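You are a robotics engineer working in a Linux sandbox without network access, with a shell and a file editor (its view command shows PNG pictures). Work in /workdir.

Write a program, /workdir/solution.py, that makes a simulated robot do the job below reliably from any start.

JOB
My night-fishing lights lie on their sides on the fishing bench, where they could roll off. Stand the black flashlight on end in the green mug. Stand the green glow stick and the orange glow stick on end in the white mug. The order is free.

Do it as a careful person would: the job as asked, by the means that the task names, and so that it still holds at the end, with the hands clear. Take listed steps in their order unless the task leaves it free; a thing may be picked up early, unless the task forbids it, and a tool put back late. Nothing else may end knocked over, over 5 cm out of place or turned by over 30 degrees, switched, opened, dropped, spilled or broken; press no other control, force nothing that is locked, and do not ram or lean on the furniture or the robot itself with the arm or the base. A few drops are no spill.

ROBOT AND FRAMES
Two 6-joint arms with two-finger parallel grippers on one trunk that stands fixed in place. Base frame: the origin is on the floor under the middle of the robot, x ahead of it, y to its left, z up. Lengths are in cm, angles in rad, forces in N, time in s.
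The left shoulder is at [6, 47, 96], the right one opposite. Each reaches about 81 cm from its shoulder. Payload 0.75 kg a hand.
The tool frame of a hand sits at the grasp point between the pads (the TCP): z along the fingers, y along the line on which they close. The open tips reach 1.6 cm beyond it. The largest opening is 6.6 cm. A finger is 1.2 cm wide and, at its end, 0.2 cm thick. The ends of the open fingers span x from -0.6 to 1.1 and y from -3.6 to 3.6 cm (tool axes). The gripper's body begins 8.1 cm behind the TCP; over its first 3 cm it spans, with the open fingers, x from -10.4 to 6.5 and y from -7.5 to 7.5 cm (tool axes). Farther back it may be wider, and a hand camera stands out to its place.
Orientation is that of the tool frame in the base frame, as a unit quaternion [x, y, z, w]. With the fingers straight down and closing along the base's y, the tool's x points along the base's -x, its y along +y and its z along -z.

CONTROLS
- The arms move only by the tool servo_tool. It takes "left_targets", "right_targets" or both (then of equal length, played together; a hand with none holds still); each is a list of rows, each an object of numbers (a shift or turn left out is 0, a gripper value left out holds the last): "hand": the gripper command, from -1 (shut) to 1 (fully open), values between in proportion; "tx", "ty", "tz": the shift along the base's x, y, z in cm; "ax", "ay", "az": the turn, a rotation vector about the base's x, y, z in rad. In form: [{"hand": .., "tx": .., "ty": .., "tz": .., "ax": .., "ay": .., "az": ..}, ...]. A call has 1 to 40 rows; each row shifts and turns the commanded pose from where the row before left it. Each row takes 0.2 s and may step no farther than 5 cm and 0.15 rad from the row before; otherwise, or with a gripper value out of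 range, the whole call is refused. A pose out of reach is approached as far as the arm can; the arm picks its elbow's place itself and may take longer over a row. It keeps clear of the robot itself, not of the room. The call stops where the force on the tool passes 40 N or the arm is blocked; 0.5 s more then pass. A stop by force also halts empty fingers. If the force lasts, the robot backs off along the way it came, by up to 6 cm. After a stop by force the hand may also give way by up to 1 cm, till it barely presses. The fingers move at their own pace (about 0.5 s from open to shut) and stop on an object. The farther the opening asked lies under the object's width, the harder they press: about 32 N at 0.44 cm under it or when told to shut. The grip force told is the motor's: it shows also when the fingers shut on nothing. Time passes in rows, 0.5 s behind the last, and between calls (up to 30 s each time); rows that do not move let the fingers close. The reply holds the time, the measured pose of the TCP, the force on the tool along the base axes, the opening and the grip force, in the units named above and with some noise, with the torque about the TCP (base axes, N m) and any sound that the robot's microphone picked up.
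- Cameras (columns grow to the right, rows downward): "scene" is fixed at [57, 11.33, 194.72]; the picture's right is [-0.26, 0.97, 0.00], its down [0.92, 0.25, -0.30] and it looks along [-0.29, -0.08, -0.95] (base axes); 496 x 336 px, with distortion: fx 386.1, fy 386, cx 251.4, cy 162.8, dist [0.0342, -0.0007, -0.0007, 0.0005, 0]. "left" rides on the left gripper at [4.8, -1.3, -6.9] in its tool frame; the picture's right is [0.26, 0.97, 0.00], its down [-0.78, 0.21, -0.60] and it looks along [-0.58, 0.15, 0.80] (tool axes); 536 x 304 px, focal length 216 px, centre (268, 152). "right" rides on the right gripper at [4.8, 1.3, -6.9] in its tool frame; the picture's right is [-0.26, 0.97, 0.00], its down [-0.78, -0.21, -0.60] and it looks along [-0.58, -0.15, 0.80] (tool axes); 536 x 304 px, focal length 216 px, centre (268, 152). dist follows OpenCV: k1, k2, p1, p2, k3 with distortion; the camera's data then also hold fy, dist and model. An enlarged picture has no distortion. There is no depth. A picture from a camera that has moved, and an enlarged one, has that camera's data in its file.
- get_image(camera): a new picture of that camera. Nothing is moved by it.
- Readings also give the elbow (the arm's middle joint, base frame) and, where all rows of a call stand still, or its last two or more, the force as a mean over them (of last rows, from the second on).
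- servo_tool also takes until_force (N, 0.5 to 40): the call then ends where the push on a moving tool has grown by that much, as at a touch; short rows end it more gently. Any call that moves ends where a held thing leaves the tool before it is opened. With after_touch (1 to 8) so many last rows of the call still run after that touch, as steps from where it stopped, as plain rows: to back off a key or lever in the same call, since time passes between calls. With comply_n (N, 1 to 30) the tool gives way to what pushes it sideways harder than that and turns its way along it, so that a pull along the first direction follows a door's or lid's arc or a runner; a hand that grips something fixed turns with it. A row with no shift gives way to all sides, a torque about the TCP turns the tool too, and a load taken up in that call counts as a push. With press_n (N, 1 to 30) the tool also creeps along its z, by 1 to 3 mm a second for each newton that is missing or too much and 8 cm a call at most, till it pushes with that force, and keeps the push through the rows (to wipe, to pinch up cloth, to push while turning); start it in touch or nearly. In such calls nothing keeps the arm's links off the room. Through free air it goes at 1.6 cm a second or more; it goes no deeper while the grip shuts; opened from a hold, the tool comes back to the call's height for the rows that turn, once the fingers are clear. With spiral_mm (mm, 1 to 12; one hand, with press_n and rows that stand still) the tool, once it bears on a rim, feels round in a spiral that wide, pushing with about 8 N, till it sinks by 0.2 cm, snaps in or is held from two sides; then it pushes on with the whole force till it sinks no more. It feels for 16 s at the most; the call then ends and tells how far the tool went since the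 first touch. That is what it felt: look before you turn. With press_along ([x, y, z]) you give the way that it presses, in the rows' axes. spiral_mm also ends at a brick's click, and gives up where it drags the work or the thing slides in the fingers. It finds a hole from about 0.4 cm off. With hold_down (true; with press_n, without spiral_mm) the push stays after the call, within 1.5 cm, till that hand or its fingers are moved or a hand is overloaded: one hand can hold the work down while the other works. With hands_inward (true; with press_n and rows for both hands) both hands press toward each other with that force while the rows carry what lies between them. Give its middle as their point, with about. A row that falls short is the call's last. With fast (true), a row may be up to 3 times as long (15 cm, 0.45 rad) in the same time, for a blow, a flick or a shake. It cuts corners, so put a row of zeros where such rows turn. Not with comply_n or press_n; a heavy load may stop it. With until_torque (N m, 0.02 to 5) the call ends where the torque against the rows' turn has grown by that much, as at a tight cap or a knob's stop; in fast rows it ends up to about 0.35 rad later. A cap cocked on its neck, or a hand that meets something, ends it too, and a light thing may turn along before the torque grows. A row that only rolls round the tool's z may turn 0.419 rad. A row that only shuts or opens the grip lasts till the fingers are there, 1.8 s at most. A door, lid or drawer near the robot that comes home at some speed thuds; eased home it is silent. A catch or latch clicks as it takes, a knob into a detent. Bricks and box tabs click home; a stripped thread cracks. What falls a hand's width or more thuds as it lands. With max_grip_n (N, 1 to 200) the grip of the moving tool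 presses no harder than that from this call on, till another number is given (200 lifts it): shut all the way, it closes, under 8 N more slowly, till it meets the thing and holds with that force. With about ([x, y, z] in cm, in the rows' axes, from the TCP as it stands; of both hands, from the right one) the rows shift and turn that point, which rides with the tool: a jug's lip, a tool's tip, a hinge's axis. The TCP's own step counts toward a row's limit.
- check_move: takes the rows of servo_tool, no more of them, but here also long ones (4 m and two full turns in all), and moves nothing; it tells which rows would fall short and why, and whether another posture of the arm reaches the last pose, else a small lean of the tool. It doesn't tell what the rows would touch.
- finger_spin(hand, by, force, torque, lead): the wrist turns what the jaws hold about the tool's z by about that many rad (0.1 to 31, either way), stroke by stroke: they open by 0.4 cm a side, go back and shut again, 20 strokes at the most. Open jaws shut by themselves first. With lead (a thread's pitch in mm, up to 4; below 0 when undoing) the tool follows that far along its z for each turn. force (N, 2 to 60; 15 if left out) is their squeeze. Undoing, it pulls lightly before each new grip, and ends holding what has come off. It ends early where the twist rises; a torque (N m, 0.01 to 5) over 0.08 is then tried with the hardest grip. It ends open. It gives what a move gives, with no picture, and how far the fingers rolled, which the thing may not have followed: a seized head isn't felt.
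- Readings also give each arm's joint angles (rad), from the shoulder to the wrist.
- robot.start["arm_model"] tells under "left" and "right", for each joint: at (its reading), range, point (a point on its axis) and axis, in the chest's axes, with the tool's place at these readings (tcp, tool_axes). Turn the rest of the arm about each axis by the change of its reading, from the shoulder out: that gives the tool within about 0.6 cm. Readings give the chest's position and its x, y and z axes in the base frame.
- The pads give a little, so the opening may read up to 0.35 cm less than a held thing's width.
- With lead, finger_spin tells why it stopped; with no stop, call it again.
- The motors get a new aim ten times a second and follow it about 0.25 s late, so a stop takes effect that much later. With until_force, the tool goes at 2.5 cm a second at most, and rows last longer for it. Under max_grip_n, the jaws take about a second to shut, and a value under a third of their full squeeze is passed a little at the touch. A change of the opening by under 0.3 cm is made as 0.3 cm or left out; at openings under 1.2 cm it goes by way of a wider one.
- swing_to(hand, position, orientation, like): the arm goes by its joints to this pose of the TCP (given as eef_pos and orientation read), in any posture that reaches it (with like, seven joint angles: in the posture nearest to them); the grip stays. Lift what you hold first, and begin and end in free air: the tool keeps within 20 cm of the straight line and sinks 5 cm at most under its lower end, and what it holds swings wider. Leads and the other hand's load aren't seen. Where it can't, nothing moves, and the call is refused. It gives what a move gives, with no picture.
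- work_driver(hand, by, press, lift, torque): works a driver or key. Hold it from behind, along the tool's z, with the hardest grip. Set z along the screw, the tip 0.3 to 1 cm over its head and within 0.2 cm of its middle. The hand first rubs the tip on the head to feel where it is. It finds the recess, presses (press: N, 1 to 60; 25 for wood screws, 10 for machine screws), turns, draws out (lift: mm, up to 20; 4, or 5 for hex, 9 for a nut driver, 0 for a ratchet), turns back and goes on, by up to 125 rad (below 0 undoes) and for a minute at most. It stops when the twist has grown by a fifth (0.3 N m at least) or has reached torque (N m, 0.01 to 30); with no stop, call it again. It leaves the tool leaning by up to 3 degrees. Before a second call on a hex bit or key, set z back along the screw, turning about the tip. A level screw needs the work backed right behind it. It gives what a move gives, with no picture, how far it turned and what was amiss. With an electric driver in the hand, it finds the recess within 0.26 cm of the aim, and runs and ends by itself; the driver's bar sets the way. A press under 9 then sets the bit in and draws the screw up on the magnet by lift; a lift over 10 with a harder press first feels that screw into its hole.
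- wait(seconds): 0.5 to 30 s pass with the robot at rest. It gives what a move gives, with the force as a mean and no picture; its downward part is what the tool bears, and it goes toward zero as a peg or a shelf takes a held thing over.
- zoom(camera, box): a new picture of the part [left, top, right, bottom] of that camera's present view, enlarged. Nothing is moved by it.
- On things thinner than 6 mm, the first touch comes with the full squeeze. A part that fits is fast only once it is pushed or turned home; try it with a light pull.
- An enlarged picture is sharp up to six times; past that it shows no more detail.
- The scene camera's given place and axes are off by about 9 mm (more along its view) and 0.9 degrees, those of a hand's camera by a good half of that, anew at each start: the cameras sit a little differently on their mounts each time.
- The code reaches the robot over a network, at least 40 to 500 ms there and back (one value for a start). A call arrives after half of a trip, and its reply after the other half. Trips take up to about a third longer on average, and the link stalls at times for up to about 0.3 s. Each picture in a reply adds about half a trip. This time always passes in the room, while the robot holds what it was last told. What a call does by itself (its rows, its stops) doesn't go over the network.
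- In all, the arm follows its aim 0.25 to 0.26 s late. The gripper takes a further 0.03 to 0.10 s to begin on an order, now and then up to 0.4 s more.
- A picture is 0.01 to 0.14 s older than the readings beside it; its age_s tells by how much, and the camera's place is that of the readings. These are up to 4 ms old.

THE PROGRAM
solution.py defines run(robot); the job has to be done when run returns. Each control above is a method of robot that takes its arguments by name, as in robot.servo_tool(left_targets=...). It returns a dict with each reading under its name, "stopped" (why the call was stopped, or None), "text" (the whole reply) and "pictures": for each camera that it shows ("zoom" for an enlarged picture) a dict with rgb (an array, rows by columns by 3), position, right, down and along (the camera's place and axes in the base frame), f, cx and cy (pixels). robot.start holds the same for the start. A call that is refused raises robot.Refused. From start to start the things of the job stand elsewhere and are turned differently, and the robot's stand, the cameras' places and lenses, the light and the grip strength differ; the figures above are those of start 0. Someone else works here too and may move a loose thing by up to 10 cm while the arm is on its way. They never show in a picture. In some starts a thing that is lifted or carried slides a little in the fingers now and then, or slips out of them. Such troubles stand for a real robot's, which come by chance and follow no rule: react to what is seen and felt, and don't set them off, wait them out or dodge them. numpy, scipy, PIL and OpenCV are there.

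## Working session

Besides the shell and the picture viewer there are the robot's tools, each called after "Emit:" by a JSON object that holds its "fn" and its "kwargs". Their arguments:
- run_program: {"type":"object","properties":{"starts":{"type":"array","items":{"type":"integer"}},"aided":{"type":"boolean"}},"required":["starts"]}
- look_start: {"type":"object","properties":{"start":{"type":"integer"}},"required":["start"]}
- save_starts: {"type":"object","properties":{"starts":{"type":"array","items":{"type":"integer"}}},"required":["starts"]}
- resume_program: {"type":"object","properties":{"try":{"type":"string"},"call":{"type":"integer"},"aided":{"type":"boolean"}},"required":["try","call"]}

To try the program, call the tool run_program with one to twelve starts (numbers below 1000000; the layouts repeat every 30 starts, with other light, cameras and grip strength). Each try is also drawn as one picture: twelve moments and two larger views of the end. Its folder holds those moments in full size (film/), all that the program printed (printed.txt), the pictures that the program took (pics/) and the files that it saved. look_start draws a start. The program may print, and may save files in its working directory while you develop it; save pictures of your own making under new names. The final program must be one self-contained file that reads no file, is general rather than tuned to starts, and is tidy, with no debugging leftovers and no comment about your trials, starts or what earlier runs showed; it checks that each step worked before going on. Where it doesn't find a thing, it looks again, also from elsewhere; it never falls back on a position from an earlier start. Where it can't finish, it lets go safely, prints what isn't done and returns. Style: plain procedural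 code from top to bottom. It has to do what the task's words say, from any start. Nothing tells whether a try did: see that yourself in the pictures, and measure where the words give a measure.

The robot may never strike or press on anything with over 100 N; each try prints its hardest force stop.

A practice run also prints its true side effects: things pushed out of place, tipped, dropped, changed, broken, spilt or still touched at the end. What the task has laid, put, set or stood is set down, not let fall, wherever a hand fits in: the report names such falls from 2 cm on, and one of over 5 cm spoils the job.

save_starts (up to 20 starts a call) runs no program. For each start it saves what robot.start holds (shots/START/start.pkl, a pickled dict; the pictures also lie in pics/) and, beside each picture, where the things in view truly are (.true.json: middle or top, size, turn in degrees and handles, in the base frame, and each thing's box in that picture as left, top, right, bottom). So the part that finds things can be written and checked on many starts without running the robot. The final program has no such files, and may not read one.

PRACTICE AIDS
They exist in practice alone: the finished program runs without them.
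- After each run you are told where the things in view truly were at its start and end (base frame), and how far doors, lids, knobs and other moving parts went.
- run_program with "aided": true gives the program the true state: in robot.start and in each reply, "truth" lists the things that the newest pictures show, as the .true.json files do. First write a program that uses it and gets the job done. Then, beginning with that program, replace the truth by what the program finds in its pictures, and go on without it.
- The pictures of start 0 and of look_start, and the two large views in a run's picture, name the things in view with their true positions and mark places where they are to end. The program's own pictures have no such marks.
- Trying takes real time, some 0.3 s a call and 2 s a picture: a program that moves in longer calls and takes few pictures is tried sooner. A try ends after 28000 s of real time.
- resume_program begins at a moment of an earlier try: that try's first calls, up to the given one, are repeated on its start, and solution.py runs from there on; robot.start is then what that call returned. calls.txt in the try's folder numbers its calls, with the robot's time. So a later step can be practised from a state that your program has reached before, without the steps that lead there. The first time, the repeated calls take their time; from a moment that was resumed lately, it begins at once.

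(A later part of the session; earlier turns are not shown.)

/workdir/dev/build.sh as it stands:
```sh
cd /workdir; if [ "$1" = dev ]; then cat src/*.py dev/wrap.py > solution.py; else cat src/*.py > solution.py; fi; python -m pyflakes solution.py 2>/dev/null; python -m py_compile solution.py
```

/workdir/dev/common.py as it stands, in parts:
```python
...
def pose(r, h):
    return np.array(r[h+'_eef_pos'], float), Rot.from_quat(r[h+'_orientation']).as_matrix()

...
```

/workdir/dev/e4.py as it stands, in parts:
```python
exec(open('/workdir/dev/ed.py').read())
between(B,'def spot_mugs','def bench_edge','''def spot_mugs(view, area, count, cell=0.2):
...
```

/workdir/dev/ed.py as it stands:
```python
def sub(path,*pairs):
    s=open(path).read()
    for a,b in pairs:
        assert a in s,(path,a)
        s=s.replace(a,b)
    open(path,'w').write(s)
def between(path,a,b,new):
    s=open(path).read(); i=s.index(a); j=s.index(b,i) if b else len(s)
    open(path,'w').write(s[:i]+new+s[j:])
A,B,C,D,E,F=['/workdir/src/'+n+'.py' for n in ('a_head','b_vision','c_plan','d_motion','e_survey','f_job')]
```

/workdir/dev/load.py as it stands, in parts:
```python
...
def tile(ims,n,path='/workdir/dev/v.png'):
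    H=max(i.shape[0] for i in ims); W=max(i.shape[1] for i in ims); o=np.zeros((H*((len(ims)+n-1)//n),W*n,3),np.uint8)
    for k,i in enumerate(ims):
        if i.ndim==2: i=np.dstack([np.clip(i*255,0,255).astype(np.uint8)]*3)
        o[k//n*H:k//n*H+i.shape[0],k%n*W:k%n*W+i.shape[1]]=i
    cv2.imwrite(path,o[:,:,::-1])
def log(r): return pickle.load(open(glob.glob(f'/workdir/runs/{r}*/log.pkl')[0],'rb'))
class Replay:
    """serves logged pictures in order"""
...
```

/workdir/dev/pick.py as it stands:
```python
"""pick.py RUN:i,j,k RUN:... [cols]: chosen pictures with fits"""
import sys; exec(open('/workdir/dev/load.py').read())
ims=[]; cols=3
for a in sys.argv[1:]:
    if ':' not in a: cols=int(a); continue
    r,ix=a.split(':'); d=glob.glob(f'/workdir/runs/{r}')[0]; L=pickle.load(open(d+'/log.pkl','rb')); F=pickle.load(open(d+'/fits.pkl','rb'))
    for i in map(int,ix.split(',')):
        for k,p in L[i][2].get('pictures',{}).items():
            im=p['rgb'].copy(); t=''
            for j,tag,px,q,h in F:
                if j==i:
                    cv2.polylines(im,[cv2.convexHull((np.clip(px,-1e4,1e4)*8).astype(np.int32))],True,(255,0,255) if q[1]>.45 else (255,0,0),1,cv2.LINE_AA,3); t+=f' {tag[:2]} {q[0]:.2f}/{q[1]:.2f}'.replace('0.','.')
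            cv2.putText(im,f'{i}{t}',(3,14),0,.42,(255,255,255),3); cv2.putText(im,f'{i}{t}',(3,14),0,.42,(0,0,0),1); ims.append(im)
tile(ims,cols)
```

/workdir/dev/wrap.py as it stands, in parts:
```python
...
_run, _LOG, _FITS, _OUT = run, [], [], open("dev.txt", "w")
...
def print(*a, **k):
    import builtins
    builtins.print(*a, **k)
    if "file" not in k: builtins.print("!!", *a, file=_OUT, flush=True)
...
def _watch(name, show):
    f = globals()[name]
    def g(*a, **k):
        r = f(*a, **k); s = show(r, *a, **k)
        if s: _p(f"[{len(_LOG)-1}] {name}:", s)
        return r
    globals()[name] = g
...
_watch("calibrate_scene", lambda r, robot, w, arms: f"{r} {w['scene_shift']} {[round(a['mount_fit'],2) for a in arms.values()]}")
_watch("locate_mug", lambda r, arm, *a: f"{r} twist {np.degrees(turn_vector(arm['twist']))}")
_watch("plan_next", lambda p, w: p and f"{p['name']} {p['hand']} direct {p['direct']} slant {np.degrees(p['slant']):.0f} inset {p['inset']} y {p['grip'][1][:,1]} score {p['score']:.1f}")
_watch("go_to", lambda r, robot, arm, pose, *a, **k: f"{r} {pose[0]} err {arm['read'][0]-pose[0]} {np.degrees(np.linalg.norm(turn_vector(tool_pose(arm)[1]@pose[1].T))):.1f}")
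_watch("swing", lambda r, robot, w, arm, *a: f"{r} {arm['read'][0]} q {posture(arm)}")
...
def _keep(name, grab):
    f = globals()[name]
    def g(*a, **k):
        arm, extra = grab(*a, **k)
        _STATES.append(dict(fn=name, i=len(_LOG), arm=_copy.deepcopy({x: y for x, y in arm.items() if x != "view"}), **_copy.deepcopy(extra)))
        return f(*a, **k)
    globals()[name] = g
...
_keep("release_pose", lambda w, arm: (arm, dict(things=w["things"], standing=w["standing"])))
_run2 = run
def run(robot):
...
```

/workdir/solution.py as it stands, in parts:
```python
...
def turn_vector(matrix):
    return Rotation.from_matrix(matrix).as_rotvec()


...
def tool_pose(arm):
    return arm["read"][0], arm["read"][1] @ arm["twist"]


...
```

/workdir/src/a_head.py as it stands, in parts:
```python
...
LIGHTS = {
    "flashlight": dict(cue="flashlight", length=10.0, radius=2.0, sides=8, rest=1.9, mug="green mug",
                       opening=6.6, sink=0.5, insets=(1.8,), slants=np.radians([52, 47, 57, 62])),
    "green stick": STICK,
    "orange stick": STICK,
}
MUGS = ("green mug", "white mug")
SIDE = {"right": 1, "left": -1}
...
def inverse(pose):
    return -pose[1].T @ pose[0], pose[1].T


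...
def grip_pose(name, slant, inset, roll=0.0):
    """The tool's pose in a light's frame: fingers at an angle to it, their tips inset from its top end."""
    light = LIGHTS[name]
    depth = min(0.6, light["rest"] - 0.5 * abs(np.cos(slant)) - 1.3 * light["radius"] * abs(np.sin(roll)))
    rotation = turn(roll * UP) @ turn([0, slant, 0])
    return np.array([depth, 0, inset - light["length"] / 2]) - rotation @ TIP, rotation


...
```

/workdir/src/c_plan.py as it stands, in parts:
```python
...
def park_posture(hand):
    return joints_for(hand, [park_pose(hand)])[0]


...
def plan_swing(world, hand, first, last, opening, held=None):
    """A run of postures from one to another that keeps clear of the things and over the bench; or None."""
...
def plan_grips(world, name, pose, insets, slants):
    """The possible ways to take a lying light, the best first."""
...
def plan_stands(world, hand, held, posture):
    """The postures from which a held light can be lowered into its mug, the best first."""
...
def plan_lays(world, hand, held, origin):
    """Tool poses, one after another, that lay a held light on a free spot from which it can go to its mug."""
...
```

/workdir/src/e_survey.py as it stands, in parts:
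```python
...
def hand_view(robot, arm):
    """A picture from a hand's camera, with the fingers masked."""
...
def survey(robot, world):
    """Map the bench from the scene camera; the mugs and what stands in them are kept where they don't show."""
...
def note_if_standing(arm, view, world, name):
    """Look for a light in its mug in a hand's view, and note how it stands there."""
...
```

View /workdir/dev/v.png

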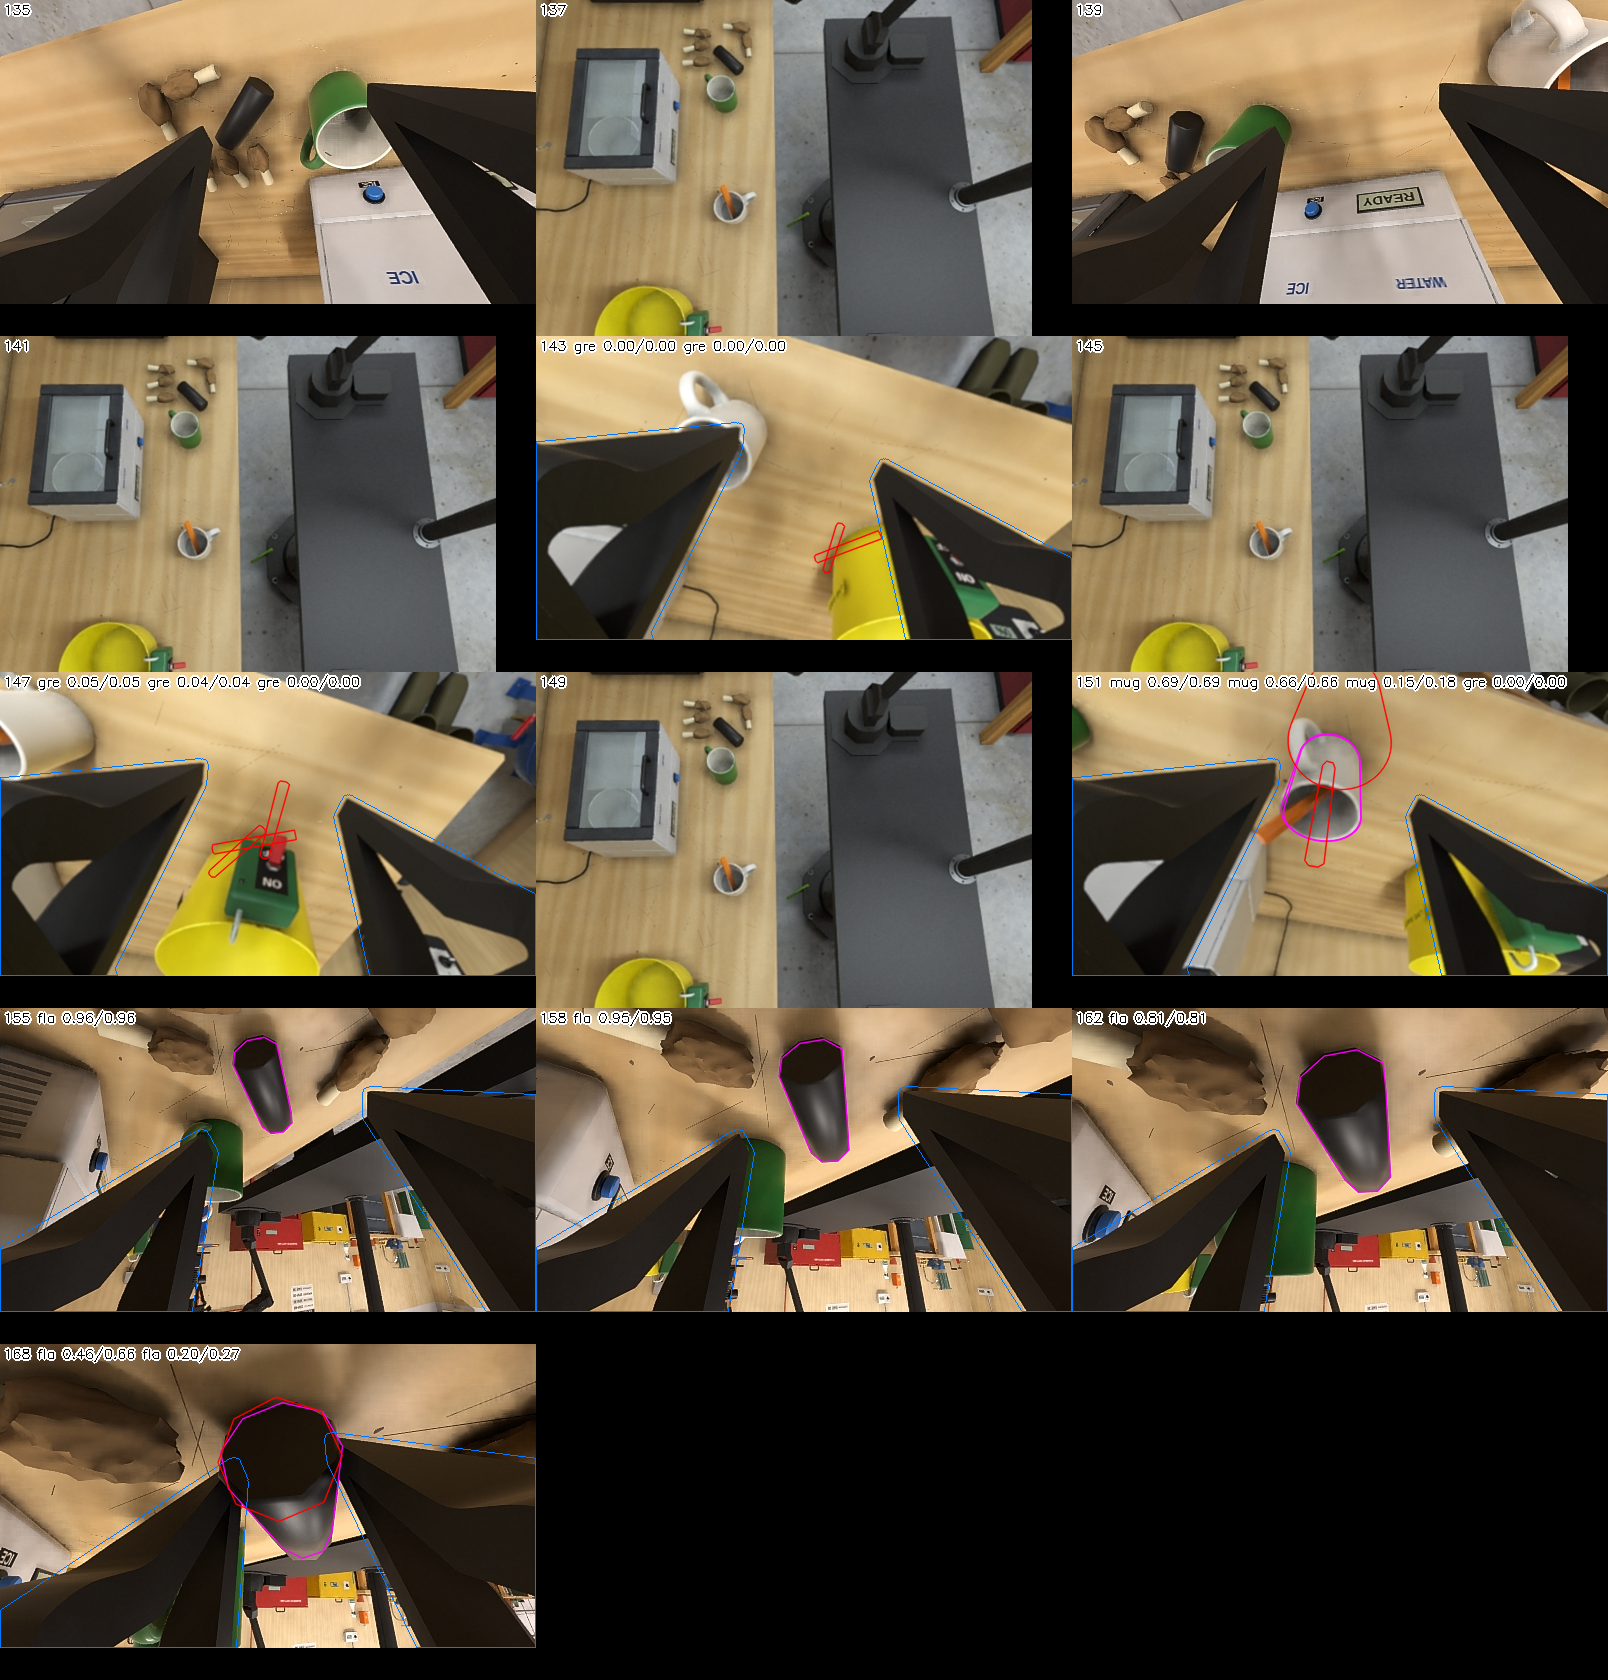

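```bash
cd /workdir && python - <<'EOF'
exec(open('/workdir/dev/load.py').read())
L=log('010_start4'); last=None
for i,l in enumerate(L[:200]):
    T=l[2].get('truth')
    if T is None or not l[2].get('pictures'): continue
    T=T['things'] if isinstance(T,dict) else T
    if 'scene' in l[2]['pictures']:
        s=str([(t['name'][:3],t['centre'][:2],t['yaw']) for t in T if t['name'] in('morel mushroom','flashlight')])
        if s!=last: print(i,s)
        last=s
for i in range(74,82):
    l=L[i]; print(i,l[0],l[2].get('right_eef_pos'),l[2].get('right_width'),l[2].get('stopped'), len(l[1].get('right_targets',[])))
EOF
grep -h -B1 -A1 "left the tool" runs/0*/dev.txt | cut -c1-220
```

```text
0 [('fla', [38.6, -34.7], -73.0), ('mor', [47.3, -46.8], 164.0), ('mor', [47.2, -51.9], 172.0), ('mor', [58.2, -42.1], -176.0), ('mor', [58.3, -47.2], -163.0), ('mor', [58.2, -51.9], 172.0)]
3 [('fla', [38.6, -34.7], -73.0), ('mor', [47.3, -46.8], 164.0), ('mor', [47.2, -51.9], 172.0), ('mor', [58.3, -47.2], -163.0), ('mor', [58.2, -51.9], 172.0), ('mor', [58.2, -42.1], -176.0)]
20 [('fla', [43.4, -38.3], -65.0), ('mor', [47.3, -46.8], 164.0), ('mor', [47.2, -51.9], 172.0), ('mor', [58.3, -47.2], -163.0), ('mor', [58.2, -51.9], 172.0), ('mor', [58.2, -42.1], -176.0)]
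81 [('fla', [48.5, -42.2], -46.0), ('mor', [42.9, -47.8], -83.0), ('mor', [46.1, -53.8], 175.0), ('mor', [58.3, -47.2], -163.0), ('mor', [58.2, -51.9], 172.0), ('mor', [58.2, -42.1], -176.0)]
137 [('fla', [48.5, -42.2], -46.0), ('mor', [42.9, -47.8], -83.0), ('mor', [46.1, -53.8], 175.0), ('mor', [58.3, -47.2], -163.0), ('mor', [58.2, -42.1], -176.0), ('mor', [58.2, -51.9], 172.0)]
190 [('fla', [49.7, -29.6], -29.0), ('mor', [42.9, -47.8], -83.0), ('mor', [46.1, -53.8], 175.0), ('mor', [58.3, -47.2], -163.0), ('mor', [58.2, -42.1], -176.0), ('mor', [58.2, -51.9], 172.0)]
74 servo_tool [45.36, -41.51, 91.21] 6.6 None 3
75 servo_tool [45.41, -41.48, 90.9] 6.6 None 1
76 servo_tool [45.36, -41.39, 90.88] 6.6 None 2
77 servo_tool [45.38, -41.41, 90.91] 3.62 None 1
78 get_image None None None 0
79 servo_tool [45.82, -41.64, 104.37] 0.0 stopped in row 10 (right hand): the held thing left the tool; the commanded pose is now the measured one 10
80 servo_tool [30.0, -46.89, 116.35] 0.0 None 34
81 get_image None None None 0
[110] set_fingers: 0.0 -> 1.42 at [56.96 16.17 90.14] F [-18.7, 12.4, 6.8] play [ 1.6  20.96 10.46  3.55  1.87  2.34]
!!    STOPPED 111 stopped in row 6 (left hand): the held thing left the tool; the commanded pose is now the measured one
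!! The orange stick is not in the fingers.
--
[104] set_fingers: 0.0 -> 3.86 at [ 47.1  -33.07  90.18] F [-12.5, -3.3, 0.7] play [ 2.18 16.   10.13  2.76  3.35  3.63]
!!    STOPPED 105 stopped in row 9 (right hand): the held thing left the tool; the commanded pose is now the measured one
!! The flashlight is not in the fingers.
--
[123] set_fingers: 0.0 -> 3.74 at [ 44.64 -34.64  90.25] F [-13.2, -3.4, 2.9] play [ 2.18 16.    7.53  3.39  5.38  2.61]
!!    STOPPED 124 stopped in row 8 (right hand): the held thing left the tool; the commanded pose is now the measured one
!! The flashlight is not in the fingers.
--
[192] set_fingers: 0.0 -> 1.43 at [ 53.03 -10.87  89.74] F [-7.4, -5.0, 10.3] play [ 2.25 16.84 10.56  3.36  5.45  3.88]
!!    STOPPED 193 stopped in row 5 (right hand): the held thing left the tool; the commanded pose is now the measured one
!! The green stick is not in the fingers.
--
[64] see_held: True tip in light [ 0.69  0.02 -3.28] slant 45
!!    STOPPED 65 stopped in row 11 (right hand): the held thing left the tool; the commanded pose is now the measured one
!! The flashlight is not in the fingers.
--
[150] see_held: True tip in light [ 0.58 -0.01 -4.  ] slant 79
!!    STOPPED 151 stopped in row 7 (right hand): the held thing left the tool; the commanded pose is now the measured one
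!! The green stick is not in the fingers.
--
[24] see_held: True tip in light [ 0.36 -0.02 -4.01] slant 59
!!    STOPPED 25 stopped in row 8 (left hand): the held thing left the tool; the commanded pose is now the measured one
!! The orange stick is not in the fingers.
--
[78] see_held: True tip in light [ 0.91  0.04 -3.09] slant 57
!!    STOPPED 79 stopped in row 10 (right hand): the held thing left the tool; the commanded pose is now the measured one
!! The flashlight is not in the fingers.
--
[121] see_held: True tip in light [ 0.27 -0.02 -3.85] slant 60
!!    STOPPED 122 stopped in row 8 (left hand): the held thing left the tool; the commanded pose is now the measured one
!! The orange stick is not in the fingers.
```

```bash
cd /workdir && python - <<'EOF'
exec(open('dev/ed.py').read())
sub('dev/wrap.py',('''_watch("go_to", lambda r, robot, arm, pose, *a, **k: f"{r} {pose[0]} err {arm['read'][0]-pose[0]} {np.degrees(np.linalg.norm(turn_vector(tool_pose(arm)[1]@pose[1].T))):.1f}")''',
'''_watch("go_to", lambda r, robot, arm, pose, *a, **k: f"{r} {pose[0]} err {arm['read'][0]-pose[0]} {np.degrees(np.linalg.norm(turn_vector(tool_pose(arm)[1]@pose[1].T))):.1f} misses {[round(float(np.linalg.norm(l[2][arm['hand']+'_eef_pos']-pose[0])),2) for l in itertools.takewhile(lambda l: l[0]=='servo_tool', _LOG[::-1][:4])][::-1]}")'''),
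('''_watch("locate_mug",''','''_watch("lower_into_mug", lambda r, *a: str(r))
_watch("locate_mug",'''))
EOF
sh dev/build.sh dev; cp solution.py dev/sol_011.py
```

```text
(no output)
```

Emit:
{"fn": "run_program", "kwargs": {"starts": [4,6,13,14,15,16], "aided": true}}

```text
start 4: the program ran to its end; ended at 245 s after 161 calls; force stops 0; side effects: none; picture: runs/011_start4/film.png
truly, at the start (base frame, cm): flashlight middle [38.6, -34.7, 90.0], turned -73.0 degrees; mug middle [50.7, -30.9, 92.7], turned -48.0 degrees; glow stick middle [46.8, -15.1, 88.7], turned -50.0 degrees; mug middle [45.1, 2.6, 92.7], turned -154.0 degrees; glow stick middle [50.2, 17.0, 88.7], turned 155.0 degrees; aerator switch middle [49.4, 32.5, 98.5], turned to -0.0 degrees (shut 0.0, open 50.0); morel mushroom middle [47.3, -46.8, 89.3], turned 164.0 degrees; ice maker start button middle [62.1, -26.0, 94.0], slid to -0.0 (shut 0.0, open 0.4); morel mushroom middle [47.2, -51.9, 89.3], turned 172.0 degrees; minnow pail middle [63.1, 32.0, 96.0], turned -90.0 degrees; morel mushroom middle [58.2, -42.1, 89.3], turned -176.0 degrees; morel mushroom middle [58.3, -47.2, 89.3], turned -163.0 degrees; ice maker lid middle [72.7, -19.8, 109.4], turned to -0.0 degrees (shut 0.0, open 100.0); morel mushroom middle [58.2, -51.9, 89.3], turned 172.0 degrees
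truly, at the end (base frame, cm): flashlight middle [49.5, -29.7, 93.7], turned -35.0 degrees; mug middle [50.6, -30.9, 92.7], turned -50.0 degrees; glow stick middle [45.2, 3.5, 95.7], turned -175.0 degrees; mug middle [45.1, 2.6, 92.7], turned -154.0 degrees; glow stick middle [48.5, 4.0, 95.7], turned -140.0 degrees; aerator switch middle [49.4, 32.5, 98.5], turned to -0.0 degrees (shut 0.0, open 50.0); morel mushroom middle [47.3, -46.8, 89.3], turned 164.0 degrees; morel mushroom middle [47.2, -51.9, 89.3], turned 172.0 degrees; minnow pail middle [63.1, 32.0, 96.0], turned -90.0 degrees; morel mushroom middle [58.3, -47.2, 89.3], turned -163.0 degrees; morel mushroom middle [58.2, -51.9, 89.3], turned 172.0 degrees; morel mushroom middle [58.2, -42.1, 89.3], turned -176.0 degrees
truly, parts that move: aerator switch turns from 0 (shut) to 50 (open) degrees: -0 at the start, -0 to -0 on the way, -0 at the end; ice maker start button slides from 0 (shut) to 4 (open) mm: -0 at the start, -0 to -0 on the way, -0 at the end; ice maker lid turns from 0 (shut) to 100 (open) degrees: -0 at the start, -0 to -0 on the way, -0 at the end; dehydrator door turns from 0 (shut) to 120 (open) degrees: 0 at the start, 0 to 0 on the way, 0 at the end; camp cabinet third drawer slides from 0 (shut) to 392 (open) mm: 0 at the start, 0 to 0 on the way, 0 at the end; scale hook slides from 0 (shut) to 35 (open) mm: -0 at the start, -0 to -0 on the way, -0 at the end
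   STOPPED 111 stopped in row 10 (right hand): the held thing left the tool; the commanded pose is now the measured one
The green stick is not in the fingers.
The flashlight stands in the green mug.
The green stick stands in the white mug.
The orange stick stands in the white mug.

start 6: the program ran to its end; ended at 269 s after 165 calls; force stops 0; side effects: none; picture: runs/011_start6/film.png
truly, at the start (base frame, cm): flashlight middle [37.7, -30.4, 90.0], turned -70.0 degrees; mug middle [49.9, -22.7, 92.7], turned 77.0 degrees; glow stick middle [38.7, -14.6, 88.7], turned 58.0 degrees; mug middle [45.7, 7.0, 92.7], turned -82.0 degrees; glow stick middle [47.3, 23.2, 88.7], turned 106.0 degrees; aerator switch middle [49.4, 37.5, 98.5], turned to -0.0 degrees (shut 0.0, open 50.0); minnow pail middle [63.1, 37.0, 96.0], turned -90.0 degrees; morel mushroom middle [47.3, -41.8, 89.3], turned 164.0 degrees; ice maker start button middle [62.1, -21.0, 94.0], slid to -0.0 (shut 0.0, open 0.4); morel mushroom middle [47.2, -46.9, 89.3], turned 172.0 degrees; morel mushroom middle [58.3, -37.1, 89.3], turned -176.0 degrees; ice maker lid middle [72.7, -14.8, 109.4], turned to -0.0 degrees (shut 0.0, open 100.0)
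truly, at the end (base frame, cm): flashlight middle [50.6, -24.6, 93.7], turned -119.0 degrees; mug middle [49.9, -22.6, 92.7], turned 80.0 degrees; glow stick middle [47.4, 8.5, 95.7], turned -156.0 degrees; mug middle [45.7, 7.0, 92.7], turned -82.0 degrees; glow stick middle [46.0, 7.9, 95.0], turned -59.0 degrees; aerator switch middle [49.4, 37.5, 98.5], turned to -0.0 degrees (shut 0.0, open 50.0); morel mushroom middle [47.2, -46.9, 89.3], turned 172.0 degrees; morel mushroom middle [47.3, -41.8, 89.3], turned 164.0 degrees; minnow pail middle [63.1, 37.0, 96.0], turned -90.0 degrees; morel mushroom middle [58.3, -46.9, 89.3], turned 172.0 degrees; morel mushroom middle [58.3, -42.2, 89.3], turned -163.0 degrees; morel mushroom middle [58.3, -37.1, 89.3], turned -176.0 degrees; dehydrator door middle [57.0, -75.4, 103.2], turned to 0.0 degrees (shut 0.0, open 120.0)
truly, parts that move: aerator switch turns from 0 (shut) to 50 (open) degrees: -0 at the start, -0 to -0 on the way, -0 at the end; ice maker start button slides from 0 (shut) to 4 (open) mm: -0 at the start, -0 to -0 on the way, -0 at the end; ice maker lid turns from 0 (shut) to 100 (open) degrees: -0 at the start, -0 to -0 on the way, -0 at the end; dehydrator door turns from 0 (shut) to 120 (open) degrees: 0 at the start, 0 to 0 on the way, 0 at the end; camp cabinet third drawer slides from 0 (shut) to 392 (open) mm: 0 at the start, 0 to 0 on the way, 0 at the end; scale hook slides from 0 (shut) to 35 (open) mm: -0 at the start, -0 to -0 on the way, -0 at the end
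The flashlight did not get into the green mug.
The flashlight has slid in the fingers.
The flashlight has slid in the fingers.
The flashlight stands in the green mug.
The green stick stands in the white mug.
The orange stick stands in the white mug.

start 13: the program ran to its end; ended at 225 s after 143 calls; force stops 0; side effects: none; picture: runs/011_start13/film.png
truly, at the start (base frame, cm): flashlight middle [34.6, -32.2, 90.0], turned -90.0 degrees; mug middle [43.6, -24.0, 92.7], turned -96.0 degrees; glow stick middle [34.8, -12.2, 88.7], turned -101.0 degrees; mug middle [45.4, 2.8, 92.7], turned -92.0 degrees; glow stick middle [45.5, 17.8, 88.7], turned 137.0 degrees; aerator switch middle [44.4, 37.5, 98.5], turned to -0.0 degrees (shut 0.0, open 50.0); minnow pail middle [58.1, 37.0, 96.0], turned -90.0 degrees; ice maker start button middle [57.1, -21.0, 94.0], slid to -0.0 (shut 0.0, open 0.4); morel mushroom middle [42.3, -41.8, 89.3], turned 164.0 degrees; ice maker lid middle [67.7, -14.8, 109.4], turned to -0.0 degrees (shut 0.0, open 100.0); morel mushroom middle [53.2, -37.1, 89.3], turned -176.0 degrees; morel mushroom middle [42.2, -46.9, 89.3], turned 172.0 degrees; morel mushroom middle [53.3, -42.2, 89.3], turned -163.0 degrees; ice maker middle [68.0, -14.8, 98.2], turned -90.0 degrees; morel mushroom middle [53.2, -46.9, 89.3], turned 172.0 degrees
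truly, at the end (base frame, cm): flashlight middle [43.6, -23.0, 93.7], turned -85.0 degrees; mug middle [43.6, -24.0, 92.7], turned -96.0 degrees; glow stick middle [44.3, 4.9, 95.7], turned -157.0 degrees; mug middle [45.4, 2.8, 92.7], turned -92.0 degrees; glow stick middle [47.9, 4.1, 95.7], turned -71.0 degrees; aerator switch middle [44.4, 37.5, 98.5], turned to -0.0 degrees (shut 0.0, open 50.0); morel mushroom middle [42.2, -46.9, 89.3], turned 172.0 degrees; morel mushroom middle [42.3, -41.8, 89.3], turned 164.0 degrees; minnow pail middle [58.1, 37.0, 96.0], turned -90.0 degrees; morel mushroom middle [53.2, -46.9, 89.3], turned 172.0 degrees; morel mushroom middle [53.3, -42.2, 89.3], turned -163.0 degrees; morel mushroom middle [53.2, -37.1, 89.3], turned -176.0 degrees; dehydrator door middle [52.0, -75.4, 103.2], turned to 0.0 degrees (shut 0.0, open 120.0); ice maker start button middle [57.1, -21.0, 94.0], slid to -0.0 (shut 0.0, open 0.4)
truly, parts that move: aerator switch turns from 0 (shut) to 50 (open) degrees: -0 at the start, -0 to -0 on the way, -0 at the end; ice maker start button slides from 0 (shut) to 4 (open) mm: -0 at the start, -0 to -0 on the way, -0 at the end; ice maker lid turns from 0 (shut) to 100 (open) degrees: -0 at the start, -0 to -0 on the way, -0 at the end; dehydrator door turns from 0 (shut) to 120 (open) degrees: 0 at the start, 0 to 0 on the way, 0 at the end; scale hook slides from 0 (shut) to 35 (open) mm: -0 at the start, -0 to -0 on the way, -0 at the end; dehydrator dial turns from 0 (shut) to 160 (open) degrees: 0 at the start, 0 to 0 on the way, 0 at the end
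The flashlight is not where it was.
The flashlight stands in the green mug.
The green stick stands in the white mug.
The orange stick stands in the white mug.

start 14: the program ran to its end; ended at 359 s after 196 calls; force stops 0; side effects: none; picture: runs/011_start14/film.png
truly, at the start (base frame, cm): flashlight middle [40.7, -27.7, 90.0], turned 166.0 degrees; mug middle [37.5, -16.9, 92.7], turned 168.0 degrees; glow stick middle [46.2, -6.4, 88.7], turned -9.0 degrees; mug middle [45.1, 12.3, 92.7], turned -94.0 degrees; glow stick middle [34.9, 25.0, 88.7], turned -174.0 degrees; ice maker start button middle [57.1, -16.0, 94.0], slid to -0.0 (shut 0.0, open 0.4); morel mushroom middle [42.3, -36.8, 89.3], turned 164.0 degrees; aerator switch middle [44.4, 42.5, 98.5], turned to -0.0 degrees (shut 0.0, open 50.0); morel mushroom middle [42.2, -41.9, 89.3], turned 172.0 degrees; morel mushroom middle [53.2, -32.1, 89.3], turned -176.0 degrees; ice maker lid middle [67.7, -9.8, 109.4], turned to -0.0 degrees (shut 0.0, open 100.0); morel mushroom middle [53.3, -37.2, 89.3], turned -163.0 degrees
truly, at the end (base frame, cm): flashlight middle [39.5, -16.9, 93.7], turned 175.0 degrees; mug middle [37.7, -16.9, 92.7], turned 168.0 degrees; glow stick middle [44.4, 14.8, 95.7], turned 45.0 degrees; mug middle [45.1, 12.3, 92.7], turned -94.0 degrees; glow stick middle [46.4, 15.1, 95.7], turned -78.0 degrees; aerator switch middle [44.4, 42.5, 98.5], turned to -0.0 degrees (shut 0.0, open 50.0); morel mushroom middle [42.2, -41.9, 89.3], turned 172.0 degrees; morel mushroom middle [42.3, -36.8, 89.3], turned 164.0 degrees; minnow pail middle [58.1, 42.0, 96.0], turned -90.0 degrees; dehydrator door middle [52.0, -70.4, 103.2], turned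 to 0.0 degrees (shut 0.0, open 120.0); morel mushroom middle [53.2, -41.9, 89.3], turned 172.0 degrees; morel mushroom middle [53.3, -37.2, 89.3], turned -163.0 degrees; morel mushroom middle [53.2, -32.1, 89.3], turned -176.0 degrees
truly, parts that move: ice maker start button slides from 0 (shut) to 4 (open) mm: -0 at the start, -0 to -0 on the way, -0 at the end; aerator switch turns from 0 (shut) to 50 (open) degrees: -0 at the start, -0 to -0 on the way, -0 at the end; ice maker lid turns from 0 (shut) to 100 (open) degrees: -0 at the start, -0 to -0 on the way, -0 at the end; dehydrator door turns from 0 (shut) to 120 (open) degrees: 0 at the start, 0 to 0 on the way, 0 at the end; camp cabinet top drawer slides from 0 (shut) to 392 (open) mm: 0 at the start, 0 to 0 on the way, 0 at the end; scale hook slides from 0 (shut) to 35 (open) mm: -0 at the start, -0 to -0 on the way, -0 at the end
The white mug doesn't show below the green stick.
The flashlight is not where it was.
The flashlight is not where it was.
The flashlight stands in the green mug.
The green stick stands in the white mug.
The orange stick stands in the white mug.

start 15: the program ran to its end; ended at 144 s after 109 calls; force stops 0; side effects: none; picture: runs/011_start15/film.png
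truly, at the start (base frame, cm): flashlight middle [44.1, -28.2, 90.0], turned 2.0 degrees; mug middle [56.5, -16.8, 92.7], turned 124.0 degrees; glow stick middle [44.1, -16.2, 88.7], turned 68.0 degrees; mug middle [48.3, 13.6, 92.7], turned -124.0 degrees; glow stick middle [48.0, 29.1, 88.7], turned -154.0 degrees; morel mushroom middle [52.3, -36.8, 89.3], turned 164.0 degrees; morel mushroom middle [52.2, -41.9, 89.3], turned 172.0 degrees; ice maker start button middle [67.1, -16.0, 94.0], slid to -0.0 (shut 0.0, open 0.4); morel mushroom middle [63.3, -32.1, 89.3], turned -176.0 degrees
truly, at the end (base frame, cm): flashlight middle [58.1, -19.6, 93.7], turned -23.0 degrees; mug middle [56.5, -16.8, 92.7], turned 124.0 degrees; glow stick middle [44.1, -16.2, 88.7], turned 68.0 degrees; mug middle [55.1, 15.7, 92.7], turned -103.0 degrees; glow stick middle [56.8, 17.8, 95.7], turned -115.0 degrees; morel mushroom middle [52.2, -41.9, 89.3], turned 172.0 degrees; morel mushroom middle [52.3, -36.8, 89.3], turned 164.0 degrees; minnow pail middle [68.1, 42.0, 96.0], turned -90.0 degrees; dehydrator door middle [62.0, -70.4, 103.2], turned to 0.0 degrees (shut 0.0, open 120.0); morel mushroom middle [63.3, -41.9, 89.3], turned 172.0 degrees; morel mushroom middle [63.3, -37.2, 89.3], turned -163.0 degrees
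truly, parts that move: ice maker start button slides from 0 (shut) to 4 (open) mm: -0 at the start, -0 to -0 on the way, -0 at the end; dehydrator door turns from 0 (shut) to 120 (open) degrees: 0 at the start, 0 to 0 on the way, 0 at the end; ice maker lid turns from 0 (shut) to 100 (open) degrees: -0 at the start, -0 to -0 on the way, -0 at the end; camp cabinet top drawer slides from 0 (shut) to 392 (open) mm: 0 at the start, 0 to 0 on the way, 0 at the end; aerator switch turns from 0 (shut) to 50 (open) degrees: -0 at the start, -0 to -0 on the way, -0 at the end; scale hook slides from 0 (shut) to 35 (open) mm: -0 at the start, -0 to -0 on the way, -0 at the end
The flashlight stands in the green mug.
Not done: the green stick does not stand in the white mug.
The orange stick stands in the white mug.

start 16: the program ran to its end; ended at 170 s after 129 calls; force stops 0; side effects: none; picture: runs/011_start16/film.png
truly, at the start (base frame, cm): flashlight middle [43.6, -29.1, 90.0], turned -97.0 degrees; mug middle [53.3, -18.9, 92.7], turned -85.0 degrees; glow stick middle [42.6, -14.1, 88.7], turned 92.0 degrees; mug middle [48.4, 12.3, 92.7], turned 126.0 degrees; glow stick middle [52.3, 25.1, 88.7], turned -167.0 degrees; morel mushroom middle [52.3, -36.8, 89.3], turned 164.0 degrees
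truly, at the end (base frame, cm): flashlight middle [52.6, -17.3, 93.7], turned -86.0 degrees; mug middle [53.3, -18.9, 92.7], turned -86.0 degrees; glow stick middle [50.7, 10.8, 95.7], turned 66.0 degrees; mug middle [48.5, 12.3, 92.7], turned 126.0 degrees; glow stick middle [49.9, 18.3, 88.7], turned -168.0 degrees; aerator switch middle [54.4, 42.5, 98.5], turned to -0.0 degrees (shut 0.0, open 50.0); morel mushroom middle [52.2, -41.9, 89.3], turned 172.0 degrees; morel mushroom middle [52.3, -36.8, 89.3], turned 164.0 degrees; minnow pail middle [68.1, 42.0, 96.0], turned -90.0 degrees; dehydrator door middle [62.0, -70.4, 103.2], turned to 0.0 degrees (shut 0.0, open 120.0); morel mushroom middle [63.2, -41.9, 89.3], turned 172.0 degrees; morel mushroom middle [63.3, -37.2, 89.3], turned -163.0 degrees
truly, parts that move: dehydrator door turns from 0 (shut) to 120 (open) degrees: 0 at the start, 0 to 0 on the way, 0 at the end; aerator switch turns from 0 (shut) to 50 (open) degrees: -0 at the start, -0 to -0 on the way, -0 at the end; ice maker start button slides from 0 (shut) to 4 (open) mm: -0 at the start, -0 to -0 on the way, -0 at the end; ice maker lid turns from 0 (shut) to 100 (open) degrees: -0 at the start, -0 to -0 on the way, -0 at the end; camp cabinet top drawer slides from 0 (shut) to 392 (open) mm: 0 at the start, 0 to 0 on the way, 0 at the end; camp cabinet third drawer slides from 0 (shut) to 392 (open) mm: 0 at the start, 0 to 0 on the way, 0 at the end
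The orange stick is not where it was.
The flashlight stands in the green mug.
The green stick stands in the white mug.
Not done: the orange stick does not stand in the white mug.
```

```bash
cd /workdir; for s in 15 16; do echo == $s; grep -E "plan_next|survey|!!|STOPPED|calibrate|real" runs/011_start$s/dev.txt | cut -c1-290; done; python dev/pick.py 011_start15:0 011_start16:0
```

```text
== 15
[8] survey: {'green mug': ([ 56.72, -17.45,  97.5 ]), 'white mug': ([48.41, 15.18, 97.5 ]), 'flashlight': ([ 43.84, -27.35,  89.9 ]), 'green stick': ([ 43.48, -15.76,  88.7 ]), 'orange stick': ([46.9, 28.8, 88.7])}[]
[11] calibrate_scene: True [ 2.34 -1.52  0.  ] [np.float64(0.99), np.float64(0.92)]
[11] plan_next: orange stick left direct True slant 60 inset 3.0 y [0. 1. 0.] score 5.0
[51] survey: {'green mug': ([ 59.06, -18.97,  97.5 ]), 'white mug': ([56.74, 15.98, 97.5 ]), 'orange stick': ([58.55, 15.44, 95.61]), 'flashlight': ([ 46.18, -28.87,  89.9 ]), 'green stick': ([ 45.83, -17.29,  88.7 ])}['orange stick']
[51] plan_next: flashlight right direct True slant 57 inset 1.8 y [0. 1. 0.] score 3.5
[91] survey: {'green mug': ([ 59.07, -18.99,  97.5 ]), 'white mug': ([56.74, 15.98, 97.5 ]), 'orange stick': ([58.55, 15.44, 95.61]), 'flashlight': ([ 59.22, -18.62,  93.6 ]), 'green stick': ([ 45.83, -17.28,  88.7 ])}['orange stick', 'flashlight']
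[97] survey: {'green mug': ([ 59.07, -18.99,  97.5 ]), 'white mug': ([56.74, 15.98, 97.5 ]), 'orange stick': ([58.55, 15.44, 95.61]), 'flashlight': ([ 59.22, -18.62,  93.6 ]), 'green stick': ([ 45.83, -17.28,  88.7 ])}['orange stick', 'flashlight']
[103] survey: {'green mug': ([ 59.07, -18.99,  97.5 ]), 'white mug': ([56.74, 15.98, 97.5 ]), 'orange stick': ([58.55, 15.44, 95.61]), 'flashlight': ([ 59.22, -18.62,  93.6 ]), 'green stick': ([ 45.83, -17.28,  88.7 ])}['orange stick', 'flashlight']
[109] survey: {'green mug': ([ 59.07, -18.99,  97.5 ]), 'white mug': ([56.74, 15.98, 97.5 ]), 'orange stick': ([58.55, 15.44, 95.61]), 'flashlight': ([ 59.23, -18.62,  93.6 ]), 'green stick': ([ 45.83, -17.28,  88.7 ])}['orange stick', 'flashlight']
!! The flashlight stands in the green mug.
!! Not done: the green stick does not stand in the white mug.
!! The orange stick stands in the white mug.
real time 318 cpu 36
== 16
[9] survey: {'green mug': ([ 51.9 , -18.63,  97.5 ]), 'white mug': ([48.05,  9.63, 97.5 ]), 'flashlight': ([ 42.31, -30.8 ,  89.9 ]), 'orange stick': ([50.92, 23.96, 88.7 ]), 'green stick': ([ 41.22, -15.61,  88.7 ])}[]
[12] calibrate_scene: True [0.72 0.95 0.  ] [np.float64(0.96), np.float64(0.91)]
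[12] plan_next: flashlight right direct True slant 52 inset 1.8 y [0. 1. 0.] score 5.0
[55] survey: {'green mug': ([ 52.6 , -17.64,  97.5 ]), 'white mug': ([48.77, 10.58, 97.5 ]), 'flashlight': ([ 52.43, -17.15,  93.47]), 'orange stick': ([51.63, 24.9 , 88.7 ]), 'green stick': ([ 41.93, -14.66,  88.7 ])}['flashlight']
[55] plan_next: green stick left direct True slant 53 inset 3.0 y [0. 1. 0.] score 4.2
[95] survey: {'green mug': ([ 52.61, -17.64,  97.5 ]), 'white mug': ([48.77, 10.58, 97.5 ]), 'flashlight': ([ 52.43, -17.15,  93.47]), 'green stick': ([50.79, 10.85, 95.75]), 'orange stick': ([51.63, 24.9 , 88.7 ])}['flashlight', 'green stick']
[95] plan_next: orange stick left direct True slant 80 inset 3.0 y [0.18 0.98 0.  ] score 3.7
!! The orange stick is not where it was.
[111] survey: {'green mug': ([ 52.6 , -17.63,  97.5 ]), 'white mug': ([48.77, 10.58, 97.5 ]), 'flashlight': ([ 52.43, -17.15,  93.47]), 'green stick': ([50.79, 10.85, 95.75]), 'orange stick': ([49.17, 18.09, 88.7 ])}['flashlight', 'green stick']
[117] survey: {'green mug': ([ 52.61, -17.64,  97.5 ]), 'white mug': ([48.77, 10.58, 97.5 ]), 'flashlight': ([ 52.43, -17.15,  93.47]), 'green stick': ([50.79, 10.85, 95.75]), 'orange stick': ([49.17, 18.09, 88.7 ])}['flashlight', 'green stick']
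[123] survey: {'green mug': ([ 52.61, -17.64,  97.5 ]), 'white mug': ([48.77, 10.58, 97.5 ]), 'flashlight': ([ 52.43, -17.15,  93.47]), 'green stick': ([50.79, 10.85, 95.75]), 'orange stick': ([49.17, 18.09, 88.7 ])}['flashlight', 'green stick']
[129] survey: {'green mug': ([ 52.61, -17.64,  97.5 ]), 'white mug': ([48.77, 10.58, 97.5 ]), 'flashlight': ([ 52.43, -17.15,  93.47]), 'green stick': ([50.79, 10.85, 95.75]), 'orange stick': ([49.17, 18.1 , 88.7 ])}['flashlight', 'green stick']
!! The flashlight stands in the green mug.
!! The green stick stands in the white mug.
!! Not done: the orange stick does not stand in the white mug.
real time 353 cpu 28
```

View /workdir/dev/v.png

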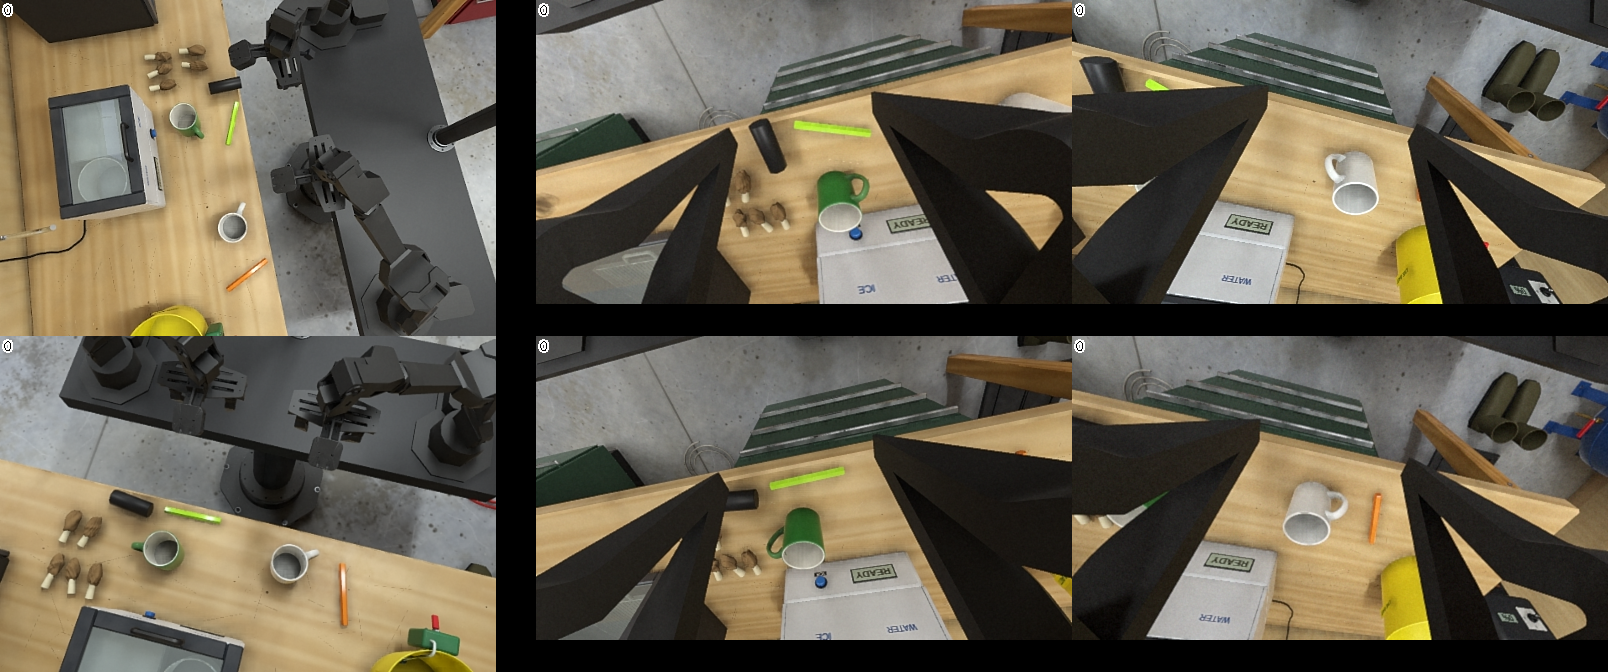

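```bash
cd /workdir && python - <<'EOF'
exec(open('dev/ed.py').read())
sub('dev/wrap.py',('''_run2 = run''','''_keep("plan_next", lambda w: ({}, dict(world=w)))
_run2 = run'''))
EOF
cat > dev/worlds.py <<'EOF'
def world_at(run,i,shift):
    """rebuild world by replaying the survey that starts with the scene picture i"""
    d=glob.glob('/workdir/runs/'+run)[0]; L=pickle.load(open(d+'/log.pkl','rb')); S=[s for s in pickle.load(open(d+'/states.pkl','rb')) if s['fn']=='note_if_standing' and s['i']<=i]
    w=dict(things={},standing=[],tried=[],scene_shift=np.array(shift,float))
    for s in S:
        arm=s['arm']; v=hand_view(Replay(L,s['i']-1),arm); w.update(things=s['things'],standing=s['standing']); note_if_standing(arm,v,w,s['name'])
    survey(Replay(L,i),w); return w
EOF
cat > dev/t_x.py <<'EOF'
exec(open('/workdir/dev/load.py').read()); exec(open('/workdir/dev/worlds.py').read())
W={'15':(world_at('011_start15',104,[2.34,-1.52,0]),'green stick'),'16':(world_at('011_start16',124,[.72,.95,0]),'orange stick')}
pickle.dump(W,open('/workdir/dev/w_1516.pkl','wb'))
for k,(w,name) in W.items():
    print(k,{n:(p[0],np.degrees(np.arctan2(p[1][1,0],p[1][0,0])) if n in MUGS else p[1][:,2]) for n,p in w['things'].items()},w['clutter']['edge'])
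    light=LIGHTS[name]
    g=plan_grips(w,name,w['things'][name],light['insets'],light['slants']); print('direct grips',len(g),[(p['hand'],round(np.degrees(p['slant']))) for p in g[:10]])
    g=plan_grips(w,name,w['things'][name],(7,4.9,2.8),np.radians([90,75,105,60])); print('relay grips',len(g),[(p['hand'],round(np.degrees(p['slant'])),p['inset']) for p in g[:10]])
    for hand in SIDE: print(hand,[len(plan_stands(w,hand,(name,inverse(grip_pose(name,s,3.0))),park_posture(hand))) for s in light['slants']])
    for p in g[:5]: print(next(plan_lays(w,p['hand'],(name,inverse(p['grip'])),w['things'][name][0]),None), plan_swing(w,p['hand'],park_posture(p['hand']),p['start'],4) is not None)
ims=[]
for k,(w,name) in W.items():
    c=w['clutter']; im=np.dstack([np.clip(c['tall']*25,0,255),np.clip(c['low']*25,0,255),np.zeros_like(c['low'])+128]).astype(np.uint8); ims.append(cv2.resize(im,None,fx=3,fy=3))
tile(ims,2)
EOF
python dev/t_x.py
```

```text
15 {'green mug': (array([ 59.07, -18.99,  97.5 ]), np.float64(125.00000000000001)), 'white mug': (array([56.74, 15.98, 97.5 ]), np.float64(-105.00000000000001)), 'orange stick': (array([58.55, 15.44, 95.61]), array([ 0.03, -0.14, -0.99])), 'flashlight': (array([ 59.22, -18.62,  93.6 ]), array([-0.13,  0.36, -0.92])), 'green stick': (array([ 45.83, -17.28,  88.7 ]), array([0.36, 0.93, 0.  ]))} 42.5
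direct grips 291 [('right', 60), ('right', 67), ('right', 60), ('right', 60), ('right', 53), ('right', 74), ('right', 67), ('right', 60), ('right', 67), ('right', 60)]
relay grips 201 [('right', 75, 7), ('right', 90, 7), ('right', 90, 7), ('right', 90, 7), ('right', 90, 4.9), ('right', 105, 7), ('right', 60, 7), ('right', 75, 4.9), ('right', 75, 7), ('right', 90, 7)]
right [0, 0, 0, 0, 0, 0]
left [12, 11, 12, 12, 13, 13]
None True
None True
None True
None True
None True
16 {'green mug': (array([ 52.61, -17.63,  97.5 ]), np.float64(-85.00000000000001)), 'white mug': (array([48.77, 10.58, 97.5 ]), np.float64(125.00000000000001)), 'flashlight': (array([ 52.43, -17.15,  93.47]), array([ 0.12,  0.17, -0.98])), 'green stick': (array([50.79, 10.85, 95.75]), array([ 0.13,  0.04, -0.99])), 'orange stick': (array([49.18, 18.1 , 88.7 ]), array([-0.98, -0.21, -0.  ]))} 39.5
direct grips 0 []
relay grips 0 []
right [0, 0, 2, 0, 5, 6]
left [11, 10, 12, 12, 12, 13]
```

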